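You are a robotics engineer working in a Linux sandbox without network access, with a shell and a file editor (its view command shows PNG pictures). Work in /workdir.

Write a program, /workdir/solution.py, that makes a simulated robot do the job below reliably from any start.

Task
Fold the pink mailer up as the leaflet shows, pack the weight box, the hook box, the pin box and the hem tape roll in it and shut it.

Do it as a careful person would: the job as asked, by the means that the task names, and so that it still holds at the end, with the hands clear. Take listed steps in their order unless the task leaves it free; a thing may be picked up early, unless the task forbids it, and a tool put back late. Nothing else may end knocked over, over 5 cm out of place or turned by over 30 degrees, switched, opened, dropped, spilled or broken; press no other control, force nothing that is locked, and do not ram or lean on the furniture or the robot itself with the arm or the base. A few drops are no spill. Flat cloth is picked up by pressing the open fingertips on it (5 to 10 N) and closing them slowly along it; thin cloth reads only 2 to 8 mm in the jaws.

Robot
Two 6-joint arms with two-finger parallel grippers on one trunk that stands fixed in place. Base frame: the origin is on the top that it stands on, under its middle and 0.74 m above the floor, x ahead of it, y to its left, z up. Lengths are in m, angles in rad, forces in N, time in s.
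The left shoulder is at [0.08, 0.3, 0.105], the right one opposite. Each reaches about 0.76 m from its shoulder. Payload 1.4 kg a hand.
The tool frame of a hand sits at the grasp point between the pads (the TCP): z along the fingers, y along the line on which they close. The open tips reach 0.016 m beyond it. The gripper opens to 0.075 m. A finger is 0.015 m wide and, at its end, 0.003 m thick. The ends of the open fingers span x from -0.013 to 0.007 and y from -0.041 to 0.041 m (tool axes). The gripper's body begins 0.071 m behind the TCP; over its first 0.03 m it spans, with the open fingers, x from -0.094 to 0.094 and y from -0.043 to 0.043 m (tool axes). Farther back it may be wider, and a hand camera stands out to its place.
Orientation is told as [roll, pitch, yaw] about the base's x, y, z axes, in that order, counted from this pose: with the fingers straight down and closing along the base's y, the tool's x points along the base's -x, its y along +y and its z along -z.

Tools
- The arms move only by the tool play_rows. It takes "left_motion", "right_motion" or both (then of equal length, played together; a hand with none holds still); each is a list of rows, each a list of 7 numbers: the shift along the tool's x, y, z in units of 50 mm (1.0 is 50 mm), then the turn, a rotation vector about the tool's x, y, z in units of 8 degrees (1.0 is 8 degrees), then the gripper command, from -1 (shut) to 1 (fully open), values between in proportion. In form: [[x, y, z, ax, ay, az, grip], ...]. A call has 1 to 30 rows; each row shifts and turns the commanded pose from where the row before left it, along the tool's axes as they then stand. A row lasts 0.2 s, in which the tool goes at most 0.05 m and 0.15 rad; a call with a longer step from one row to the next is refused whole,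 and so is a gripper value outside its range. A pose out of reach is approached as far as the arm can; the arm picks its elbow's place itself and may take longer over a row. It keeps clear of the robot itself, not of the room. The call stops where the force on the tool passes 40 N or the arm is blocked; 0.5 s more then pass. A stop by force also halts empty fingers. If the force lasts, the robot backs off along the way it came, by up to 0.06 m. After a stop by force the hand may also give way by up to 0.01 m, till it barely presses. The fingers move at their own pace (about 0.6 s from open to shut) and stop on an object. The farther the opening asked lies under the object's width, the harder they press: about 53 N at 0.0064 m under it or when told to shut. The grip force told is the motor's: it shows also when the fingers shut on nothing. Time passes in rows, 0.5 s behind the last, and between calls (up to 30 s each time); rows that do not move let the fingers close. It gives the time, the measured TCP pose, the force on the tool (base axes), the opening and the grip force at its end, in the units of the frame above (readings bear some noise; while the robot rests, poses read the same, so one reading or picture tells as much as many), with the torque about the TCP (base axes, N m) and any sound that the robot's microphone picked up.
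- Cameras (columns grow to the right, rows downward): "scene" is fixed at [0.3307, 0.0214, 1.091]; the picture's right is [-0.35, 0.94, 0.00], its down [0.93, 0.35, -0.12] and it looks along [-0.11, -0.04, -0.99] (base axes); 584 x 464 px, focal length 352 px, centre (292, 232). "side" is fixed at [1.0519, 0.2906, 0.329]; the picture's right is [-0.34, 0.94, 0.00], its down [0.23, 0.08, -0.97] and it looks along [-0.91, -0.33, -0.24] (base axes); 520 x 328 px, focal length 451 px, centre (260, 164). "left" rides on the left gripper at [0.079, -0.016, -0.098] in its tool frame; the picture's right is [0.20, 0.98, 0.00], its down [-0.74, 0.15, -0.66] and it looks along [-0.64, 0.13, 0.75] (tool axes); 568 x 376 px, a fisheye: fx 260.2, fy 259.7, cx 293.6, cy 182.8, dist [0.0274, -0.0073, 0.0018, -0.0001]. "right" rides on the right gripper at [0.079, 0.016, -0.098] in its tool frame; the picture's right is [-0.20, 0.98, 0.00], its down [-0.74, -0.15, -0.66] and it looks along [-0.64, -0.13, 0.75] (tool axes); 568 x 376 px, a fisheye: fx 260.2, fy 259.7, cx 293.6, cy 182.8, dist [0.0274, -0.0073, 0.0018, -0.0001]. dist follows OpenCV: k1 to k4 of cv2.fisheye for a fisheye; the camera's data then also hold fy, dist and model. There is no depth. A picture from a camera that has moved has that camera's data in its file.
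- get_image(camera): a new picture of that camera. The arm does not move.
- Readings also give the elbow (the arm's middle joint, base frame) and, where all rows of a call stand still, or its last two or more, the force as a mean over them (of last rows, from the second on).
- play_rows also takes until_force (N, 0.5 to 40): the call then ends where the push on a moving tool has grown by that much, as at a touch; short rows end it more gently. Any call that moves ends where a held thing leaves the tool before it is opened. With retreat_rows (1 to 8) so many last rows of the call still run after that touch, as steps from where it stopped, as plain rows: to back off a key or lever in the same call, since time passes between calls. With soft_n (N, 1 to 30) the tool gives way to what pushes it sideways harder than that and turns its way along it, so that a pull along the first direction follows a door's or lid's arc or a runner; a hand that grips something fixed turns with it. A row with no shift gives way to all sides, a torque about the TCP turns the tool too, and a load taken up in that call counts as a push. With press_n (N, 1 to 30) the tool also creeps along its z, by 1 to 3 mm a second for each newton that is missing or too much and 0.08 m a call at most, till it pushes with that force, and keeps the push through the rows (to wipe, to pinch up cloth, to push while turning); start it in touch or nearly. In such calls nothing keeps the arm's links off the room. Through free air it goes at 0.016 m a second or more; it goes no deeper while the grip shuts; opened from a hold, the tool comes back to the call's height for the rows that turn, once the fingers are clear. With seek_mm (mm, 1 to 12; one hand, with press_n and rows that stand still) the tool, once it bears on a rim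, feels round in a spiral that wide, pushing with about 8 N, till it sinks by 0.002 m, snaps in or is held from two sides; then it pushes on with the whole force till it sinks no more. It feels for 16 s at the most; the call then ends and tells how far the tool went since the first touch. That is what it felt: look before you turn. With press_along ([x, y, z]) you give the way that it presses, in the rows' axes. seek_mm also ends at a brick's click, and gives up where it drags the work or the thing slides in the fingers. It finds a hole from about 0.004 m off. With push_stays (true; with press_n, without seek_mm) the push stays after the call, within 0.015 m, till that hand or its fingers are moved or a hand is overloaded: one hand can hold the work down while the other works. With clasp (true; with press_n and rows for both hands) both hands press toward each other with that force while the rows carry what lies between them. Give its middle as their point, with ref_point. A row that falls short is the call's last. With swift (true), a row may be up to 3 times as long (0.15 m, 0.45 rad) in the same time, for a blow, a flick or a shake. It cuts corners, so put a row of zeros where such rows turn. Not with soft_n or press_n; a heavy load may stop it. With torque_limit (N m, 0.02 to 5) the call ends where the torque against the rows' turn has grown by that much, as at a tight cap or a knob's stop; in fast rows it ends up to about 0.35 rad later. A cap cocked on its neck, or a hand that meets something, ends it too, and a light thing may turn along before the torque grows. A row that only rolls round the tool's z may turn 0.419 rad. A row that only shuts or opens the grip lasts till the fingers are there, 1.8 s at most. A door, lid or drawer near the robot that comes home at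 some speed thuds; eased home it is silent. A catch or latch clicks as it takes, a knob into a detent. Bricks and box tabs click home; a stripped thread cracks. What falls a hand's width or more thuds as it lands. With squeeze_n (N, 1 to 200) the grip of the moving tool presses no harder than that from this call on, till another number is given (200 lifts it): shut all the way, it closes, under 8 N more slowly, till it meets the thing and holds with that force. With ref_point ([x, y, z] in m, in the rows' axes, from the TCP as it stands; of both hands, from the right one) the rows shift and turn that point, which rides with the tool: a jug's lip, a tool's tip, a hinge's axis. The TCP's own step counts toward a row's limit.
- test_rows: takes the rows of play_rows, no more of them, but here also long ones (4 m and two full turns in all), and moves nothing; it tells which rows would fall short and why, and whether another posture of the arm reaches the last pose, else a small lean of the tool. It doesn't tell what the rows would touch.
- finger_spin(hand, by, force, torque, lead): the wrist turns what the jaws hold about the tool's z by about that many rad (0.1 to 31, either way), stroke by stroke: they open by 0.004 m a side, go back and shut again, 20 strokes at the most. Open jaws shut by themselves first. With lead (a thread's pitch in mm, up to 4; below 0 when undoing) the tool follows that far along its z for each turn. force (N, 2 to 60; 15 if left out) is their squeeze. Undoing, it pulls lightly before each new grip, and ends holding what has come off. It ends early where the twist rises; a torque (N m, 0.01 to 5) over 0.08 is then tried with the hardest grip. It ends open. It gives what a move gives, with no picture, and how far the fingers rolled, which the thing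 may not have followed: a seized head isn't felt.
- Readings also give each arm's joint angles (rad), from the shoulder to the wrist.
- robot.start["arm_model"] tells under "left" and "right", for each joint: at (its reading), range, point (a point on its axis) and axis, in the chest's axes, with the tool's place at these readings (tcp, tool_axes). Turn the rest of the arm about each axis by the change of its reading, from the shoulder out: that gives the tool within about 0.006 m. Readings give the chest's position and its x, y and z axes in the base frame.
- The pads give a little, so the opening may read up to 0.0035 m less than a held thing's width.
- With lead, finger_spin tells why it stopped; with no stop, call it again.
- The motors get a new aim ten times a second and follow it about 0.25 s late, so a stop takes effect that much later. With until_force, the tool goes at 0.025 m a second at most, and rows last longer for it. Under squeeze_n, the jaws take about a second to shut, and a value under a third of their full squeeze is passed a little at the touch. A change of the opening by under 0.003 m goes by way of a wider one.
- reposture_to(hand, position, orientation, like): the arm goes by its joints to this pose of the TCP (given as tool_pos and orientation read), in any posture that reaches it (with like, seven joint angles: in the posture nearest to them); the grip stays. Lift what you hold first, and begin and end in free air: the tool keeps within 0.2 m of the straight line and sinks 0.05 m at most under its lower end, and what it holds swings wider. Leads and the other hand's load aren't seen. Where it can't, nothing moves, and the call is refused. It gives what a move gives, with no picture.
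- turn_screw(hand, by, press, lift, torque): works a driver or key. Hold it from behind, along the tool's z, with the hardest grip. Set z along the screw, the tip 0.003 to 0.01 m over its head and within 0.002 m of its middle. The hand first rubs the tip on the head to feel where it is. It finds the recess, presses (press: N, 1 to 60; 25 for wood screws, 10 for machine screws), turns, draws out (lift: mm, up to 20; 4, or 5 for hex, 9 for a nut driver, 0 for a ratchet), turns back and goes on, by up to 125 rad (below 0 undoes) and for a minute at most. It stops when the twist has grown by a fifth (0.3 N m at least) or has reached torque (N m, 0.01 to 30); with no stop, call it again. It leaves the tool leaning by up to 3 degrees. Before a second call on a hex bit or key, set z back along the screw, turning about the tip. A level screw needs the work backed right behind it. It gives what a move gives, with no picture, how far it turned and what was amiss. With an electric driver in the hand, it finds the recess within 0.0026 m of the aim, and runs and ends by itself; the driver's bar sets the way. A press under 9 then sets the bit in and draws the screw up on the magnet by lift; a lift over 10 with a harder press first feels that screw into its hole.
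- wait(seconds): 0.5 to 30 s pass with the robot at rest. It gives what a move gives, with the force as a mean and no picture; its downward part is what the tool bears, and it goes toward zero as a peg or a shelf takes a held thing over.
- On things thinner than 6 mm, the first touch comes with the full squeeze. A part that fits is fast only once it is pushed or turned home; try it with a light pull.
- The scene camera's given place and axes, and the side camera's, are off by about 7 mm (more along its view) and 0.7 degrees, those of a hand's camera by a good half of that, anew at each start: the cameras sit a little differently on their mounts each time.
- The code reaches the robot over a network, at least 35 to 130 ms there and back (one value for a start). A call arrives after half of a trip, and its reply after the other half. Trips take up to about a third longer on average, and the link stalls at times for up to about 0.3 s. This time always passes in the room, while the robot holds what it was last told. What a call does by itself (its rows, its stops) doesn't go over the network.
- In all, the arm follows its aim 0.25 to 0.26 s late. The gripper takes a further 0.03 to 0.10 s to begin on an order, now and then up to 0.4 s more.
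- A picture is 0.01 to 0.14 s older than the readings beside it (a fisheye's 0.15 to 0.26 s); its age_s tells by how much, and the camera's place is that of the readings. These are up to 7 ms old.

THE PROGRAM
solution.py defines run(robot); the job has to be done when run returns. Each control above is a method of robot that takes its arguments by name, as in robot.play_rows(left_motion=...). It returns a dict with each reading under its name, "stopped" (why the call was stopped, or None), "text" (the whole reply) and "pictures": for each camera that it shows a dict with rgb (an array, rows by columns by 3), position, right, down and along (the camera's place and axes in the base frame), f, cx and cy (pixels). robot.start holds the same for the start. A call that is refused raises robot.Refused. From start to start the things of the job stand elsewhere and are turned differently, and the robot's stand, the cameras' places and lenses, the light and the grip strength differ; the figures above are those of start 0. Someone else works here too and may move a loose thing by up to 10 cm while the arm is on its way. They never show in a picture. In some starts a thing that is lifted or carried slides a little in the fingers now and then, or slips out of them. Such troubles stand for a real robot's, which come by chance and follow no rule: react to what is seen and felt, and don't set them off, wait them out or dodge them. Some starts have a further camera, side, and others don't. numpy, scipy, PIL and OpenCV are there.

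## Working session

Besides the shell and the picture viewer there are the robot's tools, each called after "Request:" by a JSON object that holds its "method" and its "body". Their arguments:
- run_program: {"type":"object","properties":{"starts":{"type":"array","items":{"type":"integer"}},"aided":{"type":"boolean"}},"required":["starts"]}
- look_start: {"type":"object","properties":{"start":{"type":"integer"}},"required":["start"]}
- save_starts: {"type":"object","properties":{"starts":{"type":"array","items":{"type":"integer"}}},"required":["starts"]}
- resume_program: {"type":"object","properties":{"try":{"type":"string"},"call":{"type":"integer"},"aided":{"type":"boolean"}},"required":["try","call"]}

Start 0 reads:
t: 0.0
left_tool_pos: [0.3968, 0.295, 0.1254]
left_orientation: [-0.01, 0.018, 0.004]
left_wrist_force: [0.6, 0.2, 0.0]
left_ft_torque: [0.03, -0.02, 0.0]
left_finger_gap: 0.0751
left_gripper_force: 0.0
left_joint angles: [0.009, 0.445, 0.0, 1.281, 1.433, 1.559, 0.012]
left_elbow: [0.1938, 0.2989, 0.3431]
right_tool_pos: [0.3981, -0.2953, 0.1192]
right_orientation: [0.007, 0.012, -0.002]
right_wrist_force: [0.4, -0.6, -0.1]
right_ft_torque: [0.01, -0.06, 0.02]
right_finger_gap: 0.0751
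right_gripper_force: 0.1
right_joint angles: [0.009, 0.445, 0.0, 1.304, 1.405, 1.564, 0.01]
right_elbow: [0.1928, -0.2991, 0.343]
chest position: [-0.0001, -0.0, 0.1049]
chest axes: [[1.0, 0.0, 0.0], [0.0, 1.0, 0.0], [0.0, 0.0, 1.0]]
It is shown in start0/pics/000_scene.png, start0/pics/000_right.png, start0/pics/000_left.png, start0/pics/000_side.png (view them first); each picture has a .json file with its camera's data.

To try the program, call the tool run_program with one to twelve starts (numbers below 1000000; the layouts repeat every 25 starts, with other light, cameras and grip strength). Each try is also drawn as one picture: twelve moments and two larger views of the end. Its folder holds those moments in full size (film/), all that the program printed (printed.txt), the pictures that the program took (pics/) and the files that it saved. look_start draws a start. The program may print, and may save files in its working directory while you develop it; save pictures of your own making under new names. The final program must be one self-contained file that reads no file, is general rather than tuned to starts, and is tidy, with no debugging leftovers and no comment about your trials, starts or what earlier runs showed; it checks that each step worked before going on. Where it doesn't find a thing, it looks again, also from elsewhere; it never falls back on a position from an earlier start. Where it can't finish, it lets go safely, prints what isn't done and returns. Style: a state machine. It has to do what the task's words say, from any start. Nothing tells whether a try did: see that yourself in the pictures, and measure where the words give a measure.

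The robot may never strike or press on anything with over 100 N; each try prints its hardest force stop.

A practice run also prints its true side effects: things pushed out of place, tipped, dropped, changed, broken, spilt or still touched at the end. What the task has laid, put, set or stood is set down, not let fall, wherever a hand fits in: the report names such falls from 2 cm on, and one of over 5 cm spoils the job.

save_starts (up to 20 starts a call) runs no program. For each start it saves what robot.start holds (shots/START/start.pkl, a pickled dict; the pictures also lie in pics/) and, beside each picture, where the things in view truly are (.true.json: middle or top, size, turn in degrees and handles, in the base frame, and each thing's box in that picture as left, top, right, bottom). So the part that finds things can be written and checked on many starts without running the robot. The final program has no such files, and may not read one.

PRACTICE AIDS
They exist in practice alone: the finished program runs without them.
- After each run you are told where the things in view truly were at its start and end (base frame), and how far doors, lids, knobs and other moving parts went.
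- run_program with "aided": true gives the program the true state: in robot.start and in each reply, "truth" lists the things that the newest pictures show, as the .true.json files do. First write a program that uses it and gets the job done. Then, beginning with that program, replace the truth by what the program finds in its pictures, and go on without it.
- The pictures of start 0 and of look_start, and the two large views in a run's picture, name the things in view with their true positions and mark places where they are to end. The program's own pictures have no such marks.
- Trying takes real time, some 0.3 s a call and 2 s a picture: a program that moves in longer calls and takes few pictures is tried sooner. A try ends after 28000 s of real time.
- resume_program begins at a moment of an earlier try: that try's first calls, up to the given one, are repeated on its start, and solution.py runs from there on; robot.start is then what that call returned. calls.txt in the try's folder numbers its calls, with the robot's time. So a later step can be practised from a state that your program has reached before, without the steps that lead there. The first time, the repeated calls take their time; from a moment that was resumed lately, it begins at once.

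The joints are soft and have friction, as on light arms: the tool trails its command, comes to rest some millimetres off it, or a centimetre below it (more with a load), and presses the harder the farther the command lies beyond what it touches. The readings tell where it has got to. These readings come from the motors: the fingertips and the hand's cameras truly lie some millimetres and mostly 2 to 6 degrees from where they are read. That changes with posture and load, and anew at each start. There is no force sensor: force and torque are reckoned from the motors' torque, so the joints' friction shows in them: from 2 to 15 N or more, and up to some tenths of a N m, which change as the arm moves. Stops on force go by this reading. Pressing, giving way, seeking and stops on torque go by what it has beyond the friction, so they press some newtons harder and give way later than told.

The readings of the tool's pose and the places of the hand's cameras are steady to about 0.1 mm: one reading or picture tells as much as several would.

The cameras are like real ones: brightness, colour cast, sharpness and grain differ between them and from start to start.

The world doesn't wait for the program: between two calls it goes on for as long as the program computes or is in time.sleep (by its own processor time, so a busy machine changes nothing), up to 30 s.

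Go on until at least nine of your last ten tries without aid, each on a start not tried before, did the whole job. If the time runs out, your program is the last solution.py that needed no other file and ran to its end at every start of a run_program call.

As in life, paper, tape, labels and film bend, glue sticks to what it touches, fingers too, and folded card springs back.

```bash
cd /workdir; ls -laR . | head -50; nproc; free -g; python3 -c "import sys,cv2,scipy,numpy;print(sys.version,cv2.__version__,scipy.__version__,numpy.__version__)"
```

```text
.:
total 16
drwxr-xr-x  4 agent agent 4096 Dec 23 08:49 .
drwxr-xr-x 22 root  root  4096 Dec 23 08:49 ..
drwxr-xr-x  2 agent agent 4096 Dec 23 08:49 pics
drwxr-xr-x  3 agent agent 4096 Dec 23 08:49 start0

./pics:
total 8
drwxr-xr-x 2 agent agent 4096 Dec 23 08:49 .
drwxr-xr-x 4 agent agent 4096 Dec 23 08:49 ..

./start0:
total 12
drwxr-xr-x 3 agent agent 4096 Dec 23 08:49 .
drwxr-xr-x 4 agent agent 4096 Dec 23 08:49 ..
drwxr-xr-x 2 agent agent 4096 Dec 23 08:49 pics

./start0/pics:
total 1336
drwxr-xr-x 2 agent agent   4096 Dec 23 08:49 .
drwxr-xr-x 3 agent agent   4096 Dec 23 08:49 ..
-rw-r--r-- 1 agent agent    274 Jan  1  1970 000_left.json
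-rw-r--r-- 1 agent agent 362542 Jan  1  1970 000_left.png
-rw-r--r-- 1 agent agent    276 Jan  1  1970 000_right.json
-rw-r--r-- 1 agent agent 256318 Jan  1  1970 000_right.png
-rw-r--r-- 1 agent agent    194 Jan  1  1970 000_scene.json
-rw-r--r-- 1 agent agent 454313 Jan  1  1970 000_scene.png
-rw-r--r-- 1 agent agent    197 Jan  1  1970 000_side.json
-rw-r--r-- 1 agent agent 266198 Jan  1  1970 000_side.png
2
               total        used        free      shared  buff/cache   available
Mem:               3           0           3           0           0           3
Swap:              0           0           0
3.13.15 (main, Aug  5 2026, 12:25:43) [GCC 15.3.0] 4.12.0 1.16.1 2.3.5
```

View /workdir/start0/pics/000_scene.png

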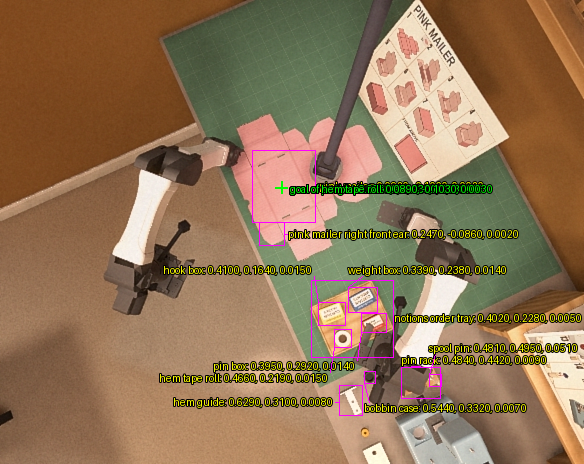

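View /workdir/start0/pics/000_side.png

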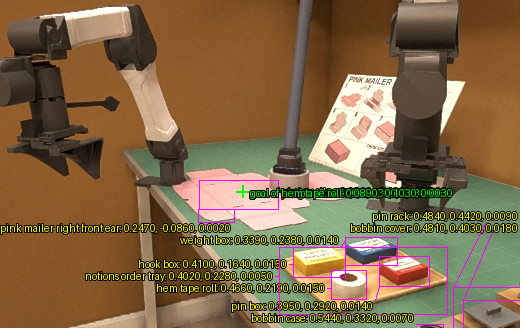

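View /workdir/start0/pics/000_left.png

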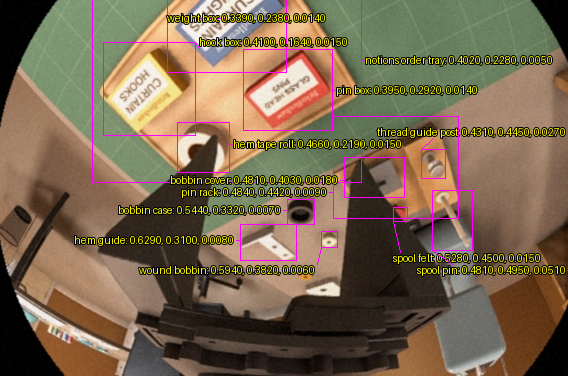

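View /workdir/start0/pics/000_right.png

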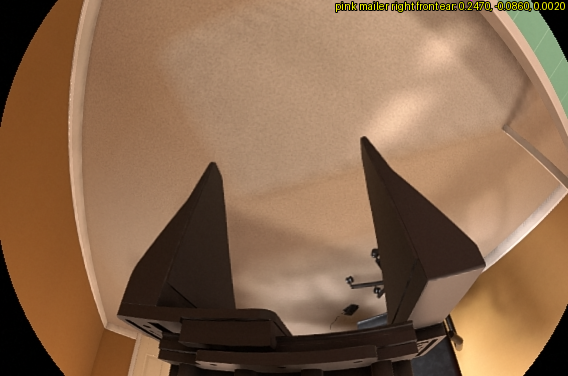

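Request:
{"method": "save_starts", "body": {"starts": [0,1,2,3,4,5,6,7,8,9,10,11,12]}}

```text
shots/0: start.pkl, pics/000_scene.true.json, pics/000_right.true.json, pics/000_left.true.json, pics/000_side.true.json
shots/1: start.pkl, pics/000_scene.true.json, pics/000_right.true.json, pics/000_left.true.json, pics/000_side.true.json
shots/2: start.pkl, pics/000_scene.true.json, pics/000_right.true.json, pics/000_left.true.json, pics/000_side.true.json
shots/3: start.pkl, pics/000_scene.true.json, pics/000_right.true.json, pics/000_left.true.json, pics/000_side.true.json
shots/4: start.pkl, pics/000_scene.true.json, pics/000_right.true.json, pics/000_left.true.json, pics/000_side.true.json
shots/5: start.pkl, pics/000_scene.true.json, pics/000_right.true.json, pics/000_left.true.json, pics/000_side.true.json
shots/6: start.pkl, pics/000_scene.true.json, pics/000_right.true.json, pics/000_left.true.json, pics/000_side.true.json
shots/7: start.pkl, pics/000_scene.true.json, pics/000_right.true.json, pics/000_left.true.json, pics/000_side.true.json
shots/8: start.pkl, pics/000_scene.true.json, pics/000_right.true.json, pics/000_left.true.json, pics/000_side.true.json
shots/9: start.pkl, pics/000_scene.true.json, pics/000_right.true.json, pics/000_left.true.json, pics/000_side.true.json
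shots/10: start.pkl, pics/000_scene.true.json, pics/000_right.true.json, pics/000_left.true.json, pics/000_side.true.json
shots/11: start.pkl, pics/000_scene.true.json, pics/000_right.true.json, pics/000_left.true.json, pics/000_side.true.json
shots/12: start.pkl, pics/000_scene.true.json, pics/000_right.true.json, pics/000_left.true.json, pics/000_side.true.json
```

```bash
cd /workdir; cat start0/pics/*.json; ls -R shots | head -40
```

```text
{"position": [0.3201, 0.2781, 0.225], "right": [-0.2067, 0.9783, -0.007], "down": [0.7487, 0.1627, 0.6427], "along": [0.6299, 0.1276, -0.7661], "f": 260.2, "cx": 293.6, "cy": 182.8, "fy": 259.7, "dist": [0.0274, -0.0073, 0.0018, -0.0001], "model": "fisheye", "age_s": 0.217}{"position": [0.3206, -0.2791, 0.2197], "right": [0.2044, 0.9789, 0.0056], "down": [0.7464, -0.1596, 0.646], "along": [0.6333, -0.1279, -0.7632], "f": 260.2, "cx": 293.6, "cy": 182.8, "fy": 259.7, "dist": [0.0274, -0.0073, 0.0018, -0.0001], "model": "fisheye", "age_s": 0.227}{"position": [0.3307, 0.0214, 1.091], "right": [-0.3479, 0.9375, 0.0], "down": [0.931, 0.3455, -0.1178], "along": [-0.1104, -0.041, -0.993], "f": 352.4, "cx": 292.0, "cy": 232.0, "age_s": 0.092}{"position": [1.0519, 0.2906, 0.329], "right": [-0.3399, 0.9405, 0.0], "down": [0.2271, 0.0821, -0.9704], "along": [-0.9126, -0.3298, -0.2415], "f": 450.6, "cx": 260.0, "cy": 164.0, "age_s": 0.052}shots:
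0
1
10
11
12
2
3
4
5
6
7
8
9

shots/0:
pics
start.pkl

shots/0/pics:
000_left.json
000_left.png
000_left.true.json
000_right.json
000_right.png
000_right.true.json
000_scene.json
000_scene.png
000_scene.true.json
000_side.json
000_side.png
000_side.true.json

shots/1:
pics
start.pkl

shots/1/pics:
000_left.json
000_left.png
```

Request:
{"method": "save_starts", "body": {"starts": [13,14,15,16,17,18,19,20,21,22,23,24]}}

```text
shots/13: start.pkl, pics/000_scene.true.json, pics/000_right.true.json, pics/000_left.true.json, pics/000_side.true.json
shots/14: start.pkl, pics/000_scene.true.json, pics/000_right.true.json, pics/000_left.true.json, pics/000_side.true.json
shots/15: start.pkl, pics/000_scene.true.json, pics/000_right.true.json, pics/000_left.true.json, pics/000_side.true.json
shots/16: start.pkl, pics/000_scene.true.json, pics/000_right.true.json, pics/000_left.true.json, pics/000_side.true.json
shots/17: start.pkl, pics/000_scene.true.json, pics/000_right.true.json, pics/000_left.true.json, pics/000_side.true.json
shots/18: start.pkl, pics/000_scene.true.json, pics/000_right.true.json, pics/000_left.true.json, pics/000_side.true.json
shots/19: start.pkl, pics/000_scene.true.json, pics/000_right.true.json, pics/000_left.true.json, pics/000_side.true.json
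shots/20: start.pkl, pics/000_scene.true.json, pics/000_right.true.json, pics/000_left.true.json, pics/000_side.true.json
shots/21: start.pkl, pics/000_scene.true.json, pics/000_right.true.json, pics/000_left.true.json, pics/000_side.true.json
shots/22: start.pkl, pics/000_scene.true.json, pics/000_right.true.json, pics/000_left.true.json, pics/000_side.true.json
shots/23: start.pkl, pics/000_scene.true.json, pics/000_right.true.json, pics/000_left.true.json, pics/000_side.true.json
shots/24: start.pkl, pics/000_scene.true.json, pics/000_right.true.json, pics/000_left.true.json, pics/000_side.true.json
```

```bash
cd /workdir; cat shots/0/pics/000_scene.true.json; echo; python3 -c "
import pickle
s=pickle.load(open('shots/0/start.pkl','rb'))
for k,v in s.items():
    if k=='pictures':
        for c,p in v.items(): print(c,{a:(b if a!='rgb' else b.shape) for a,b in p.items()})
    else: print(k,v)
"
```

```text
{"time_s": 0.0, "things": [{"name": "pink mailer", "centre": [0.092, -0.106, 0.002], "size": [0.196, 0.128, 0.003], "yaw": 45.0, "tilt": 0, "foot_top_z": [0.0, 0.003], "box": [252, 150, 315, 222]}, {"name": "weight box", "centre": [0.339, 0.238, 0.014], "size": [0.072, 0.046, 0.018], "yaw": -42.0, "tilt": 0, "foot_top_z": [0.005, 0.023], "box": [348, 287, 377, 312]}, {"name": "pink mailer inside", "top": [0.089, -0.103, 0.003], "size": [0.152, 0.101], "yaw": 45.0}, {"name": "hook box", "centre": [0.41, 0.164, 0.015], "size": [0.068, 0.046, 0.02], "yaw": -49.0, "tilt": 0, "foot_top_z": [0.005, 0.025], "box": [318, 302, 345, 325]}, {"name": "pin box", "centre": [0.395, 0.292, 0.014], "size": [0.06, 0.04, 0.018], "yaw": -44.0, "tilt": 0, "foot_top_z": [0.005, 0.023], "box": [361, 313, 386, 332]}, {"name": "hem tape roll", "centre": [0.466, 0.219, 0.015], "size": [0.048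, 0.048, 0.02], "yaw": -46.0, "tilt": 0, "foot_top_z": [0.005, 0.025], "box": [334, 329, 351, 347]}, {"name": "notions order tray", "centre": [0.402, 0.228, 0.005], "size": [0.205, 0.16, 0.009], "yaw": -46.0, "tilt": 0, "foot_top_z": [0.0, 0.009], "box": [311, 280, 393, 357]}, {"name": "bobbin cover", "centre": [0.481, 0.403, 0.018], "size": [0.046, 0.054, 0.012], "yaw": 45.0, "tilt": 0, "foot_top_z": [0.012, 0.024]}, {"name": "thread guide post", "centre": [0.431, 0.445, 0.027], "size": [0.016, 0.016, 0.037], "yaw": 45.0, "tilt": 0, "foot_top_z": [0.008, 0.045]}, {"name": "bobbin case", "centre": [0.544, 0.332, 0.007], "size": [0.032, 0.032, 0.014], "yaw": 45.0, "tilt": 0, "foot_top_z": [0.0, 0.015], "box": [364, 371, 375, 383]}, {"name": "pin rack", "centre": [0.484, 0.442, 0.009], "size": [0.12, 0.12, 0.018], "yaw": 45.0, "tilt": 0, "foot_top_z": [0.0, 0.018], "box": [401, 367, 440, 398]}, {"name": "spool felt", "centre": [0.528, 0.45, 0.015], "size": [0.032, 0.032, 0.005], "yaw": 45.0, "tilt": 0, "foot_top_z": [0.012, 0.017]}, {"name": "spool pin", "centre": [0.481, 0.495, 0.051], "size": [0.018, 0.018, 0.087], "yaw": 45.0, "tilt": 0, "foot_top_z": [0.008, 0.095], "box": [429, 374, 441, 386]}, {"name": "wound bobbin", "centre": [0.594, 0.382, 0.006], "size": [0.02, 0.02, 0.012], "yaw": 45.0, "tilt": 0, "foot_top_z": [0.0, 0.012]}, {"name": "hem guide", "centre": [0.629, 0.31, 0.008], "size": [0.078, 0.056, 0.016], "yaw": 45.0, "tilt": 0, "foot_top_z": [0.0, 0.016], "box": [339, 385, 362, 415]}, {"name": "pink mailer right front ear", "centre": [0.247, -0.086, 0.002], "handles": [[0.26, -0.067, 0.002]], "moves": "turns", "axis": [0.71, -0.71, 0.0], "pivot": [0.228, -0.108, 0.002], "now": -0.0, "shut_open": [90.0, 0.0], "box": [259, 222, 284, 245]}]}
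stopped None
text t: 0.0
left_tool_pos: [0.3968, 0.295, 0.1254]
left_orientation: [-0.01, 0.018, 0.004]
left_wrist_force: [0.6, 0.2, 0.0]
left_ft_torque: [0.03, -0.02, 0.0]
left_finger_gap: 0.0751
left_gripper_force: 0.0
left_joint angles: [0.009, 0.445, 0.0, 1.281, 1.433, 1.559, 0.012]
left_elbow: [0.1938, 0.2989, 0.3431]
right_tool_pos: [0.3981, -0.2953, 0.1192]
right_orientation: [0.007, 0.012, -0.002]
right_wrist_force: [0.4, -0.6, -0.1]
right_ft_torque: [0.01, -0.06, 0.02]
right_finger_gap: 0.0751
right_gripper_force: 0.1
right_joint angles: [0.009, 0.445, 0.0, 1.304, 1.405, 1.564, 0.01]
right_elbow: [0.1928, -0.2991, 0.343]
chest position: [-0.0001, -0.0, 0.1049]
chest axes: [[1.0, 0.0, 0.0], [0.0, 1.0, 0.0], [0.0, 0.0, 1.0]]
t 0.0
left_tool_pos [0.3968, 0.295, 0.1254]
left_orientation [-0.01, 0.018, 0.004]
left_wrist_force [0.6, 0.2, 0.0]
left_ft_torque [0.03, -0.02, 0.0]
left_finger_gap 0.0751
left_gripper_force 0.0
left_joint angles [0.009, 0.445, 0.0, 1.281, 1.433, 1.559, 0.012]
left_elbow [0.1938, 0.2989, 0.3431]
right_tool_pos [0.3981, -0.2953, 0.1192]
right_orientation [0.007, 0.012, -0.002]
right_wrist_force [0.4, -0.6, -0.1]
right_ft_torque [0.01, -0.06, 0.02]
right_finger_gap 0.0751
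right_gripper_force 0.1
right_joint angles [0.009, 0.445, 0.0, 1.304, 1.405, 1.564, 0.01]
right_elbow [0.1928, -0.2991, 0.343]
chest position [-0.0001, -0.0, 0.1049]
chest axes [[1.0, 0.0, 0.0], [0.0, 1.0, 0.0], [0.0, 0.0, 1.0]]
scene {'position': array([0.3307, 0.0214, 1.091 ]), 'right': array([-0.3479,  0.9375,  0.    ]), 'down': array([ 0.931 ,  0.3455, -0.1178]), 'along': array([-0.1104, -0.041 , -0.993 ]), 'f': 352.4, 'cx': 292.0, 'cy': 232.0, 'age_s': 0.092, 'rgb': (464, 584, 3)}
right {'position': array([ 0.3206, -0.2791,  0.2197]), 'right': array([0.2044, 0.9789, 0.0056]), 'down': array([ 0.7464, -0.1596,  0.646 ]), 'along': array([ 0.6333, -0.1279, -0.7632]), 'f': 260.2, 'cx': 293.6, 'cy': 182.8, 'fy': 259.7, 'dist': array([ 0.0274, -0.0073,  0.0018, -0.0001]), 'model': 'fisheye', 'age_s': 0.227, 'rgb': (376, 568, 3)}
left {'position': array([0.3201, 0.2781, 0.225 ]), 'right': array([-0.2067,  0.9783, -0.007 ]), 'down': array([0.7487, 0.1627, 0.6427]), 'along': array([ 0.6299,  0.1276, -0.7661]), 'f': 260.2, 'cx': 293.6, 'cy': 182.8, 'fy': 259.7, 'dist': array([ 0.0274, -0.0073,  0.0018, -0.0001]), 'model': 'fisheye', 'age_s': 0.217, 'rgb': (376, 568, 3)}
side {'position': array([1.0519, 0.2906, 0.329 ]), 'right': array([-0.3399,  0.9405,  0.    ]), 'down': array([ 0.2271,  0.0821, -0.9704]), 'along': array([-0.9126, -0.3298, -0.2415]), 'f': 450.6, 'cx': 260.0, 'cy': 164.0, 'age_s': 0.052, 'rgb': (328, 520, 3)}
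arm_model {'left': {'at': [0.00785, 0.44471, 0.0, 1.28072, 1.43326, 1.55928, 0.01169], 'range': [[-2.58309, 3.01942], [-1.53589, 2.05949], [0.0, 0.0], [0.03491, 3.05433], [-1.53589, 1.53589], [0.03491, 3.10669], [-2.05949, 2.05949]], 'point': [[0.06, 0.3, -0.0409], [0.08, 0.2998, 0.0], [0.08, 0.2998, 0.0], [0.1936, 0.2989, 0.2384], [0.4449, 0.2969, 0.2599], [0.4831, 0.2967, 0.1853], [0.443, 0.2966, 0.1507]], 'axis': [[0.0, 0.0, -1.0], [0.0079, 1.0, 0.0], [0.0, 0.0, 0.0], [0.0079, 1.0, 0.0], [0.0079, 1.0, 0.0], [0.9998, -0.0079, -0.0171], [0.0172, 0.0114, 0.9998]], 'slides': [False, False, False, False, False, False, False], 'tcp': [0.3968, 0.2949, 0.0204], 'tool_axes': [[-0.9998, -0.0038, 0.0172], [-0.004, 0.9999, -0.0113], [-0.0172, -0.0114, -0.9998]]}, 'right': {'at': [0.00908, 0.44436, 0.0, 1.30446, 1.40586, 1.56312, 0.01047], 'range': [[-2.58309, 3.01942], [-1.53589, 2.05949], [0.0, 0.0], [0.03491, 3.05433], [-1.53589, 1.53589], [0.03491, 3.10669], [-2.05949, 2.05949]], 'point': [[0.06, -0.3, -0.0409], [0.08, -0.2998, 0.0], [0.08, -0.2998, 0.0], [0.1935, -0.2988, 0.2384], [0.4452, -0.2965, 0.2541], [0.4837, -0.2961, 0.1796], [0.4438, -0.2962, 0.1448]], 'axis': [[0.0, 0.0, 1.0], [-0.0091, 1.0, 0.0], [0.0, 0.0, 0.0], [-0.0091, 1.0, 0.0], [-0.0091, 1.0, 0.0], [-0.9999, -0.0091, 0.013], [-0.0131, 0.0075, -0.9999]], 'slides': [False, False, False, False, False, False, False], 'tcp': [0.3981, -0.2952, 0.0144], 'tool_axes': [[-0.9999, 0.0014, 0.0131], [0.0015, 1.0, 0.0075], [-0.0131, 0.0075, -0.9999]]}}
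```

```bash
cd /workdir; python3 -c "
import json,pickle
import numpy as np
for i in range(25):
    t=json.load(open(f'shots/{i}/pics/000_scene.true.json'))['things']
    s=pickle.load(open(f'shots/{i}/start.pkl','rb'))
    print(i,[k for k in s if isinstance(s[k],dict) and 'rgb' in s[k]], s['scene']['position'], s['scene']['f'], s['left_tool_pos'],s['right_tool_pos'])
    for th in t:
        if any(k in th['name'] for k in ['mailer','box','tape','tray']):
            print('    ',th['name'],th.get('centre',th.get('top')),th.get('size'),th.get('yaw'),th.get('pivot',''),th.get('axis',''))
"
python3 -c "
import pickle,cv2,numpy as np
ims=[]
for i in range(25):
    s=pickle.load(open(f'/workdir/shots/{i}/start.pkl','rb'))
    im=s['scene']['rgb'][:,:,::-1].copy()
    cv2.putText(im,str(i),(10,30),0,1,(0,255,255),2)
    ims.append(im)
for k in range(0,24,6):
    cv2.imwrite(f'/workdir/pics/m{k}.png',np.vstack([np.hstack(ims[k:k+3]),np.hstack(ims[k+3:k+6])]))
"
```

```text
Traceback (most recent call last):
  File "<string>", line 7, in <module>
    print(i,[k for k in s if isinstance(s[k],dict) and 'rgb' in s[k]], s['scene']['position'], s['scene']['f'], s['left_tool_pos'],s['right_tool_pos'])
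                                                                       ~^^^^^^^^^
KeyError: 'scene'
Traceback (most recent call last):
  File "<string>", line 6, in <module>
    im=s['scene']['rgb'][:,:,::-1].copy()
       ~^^^^^^^^^
KeyError: 'scene'
```

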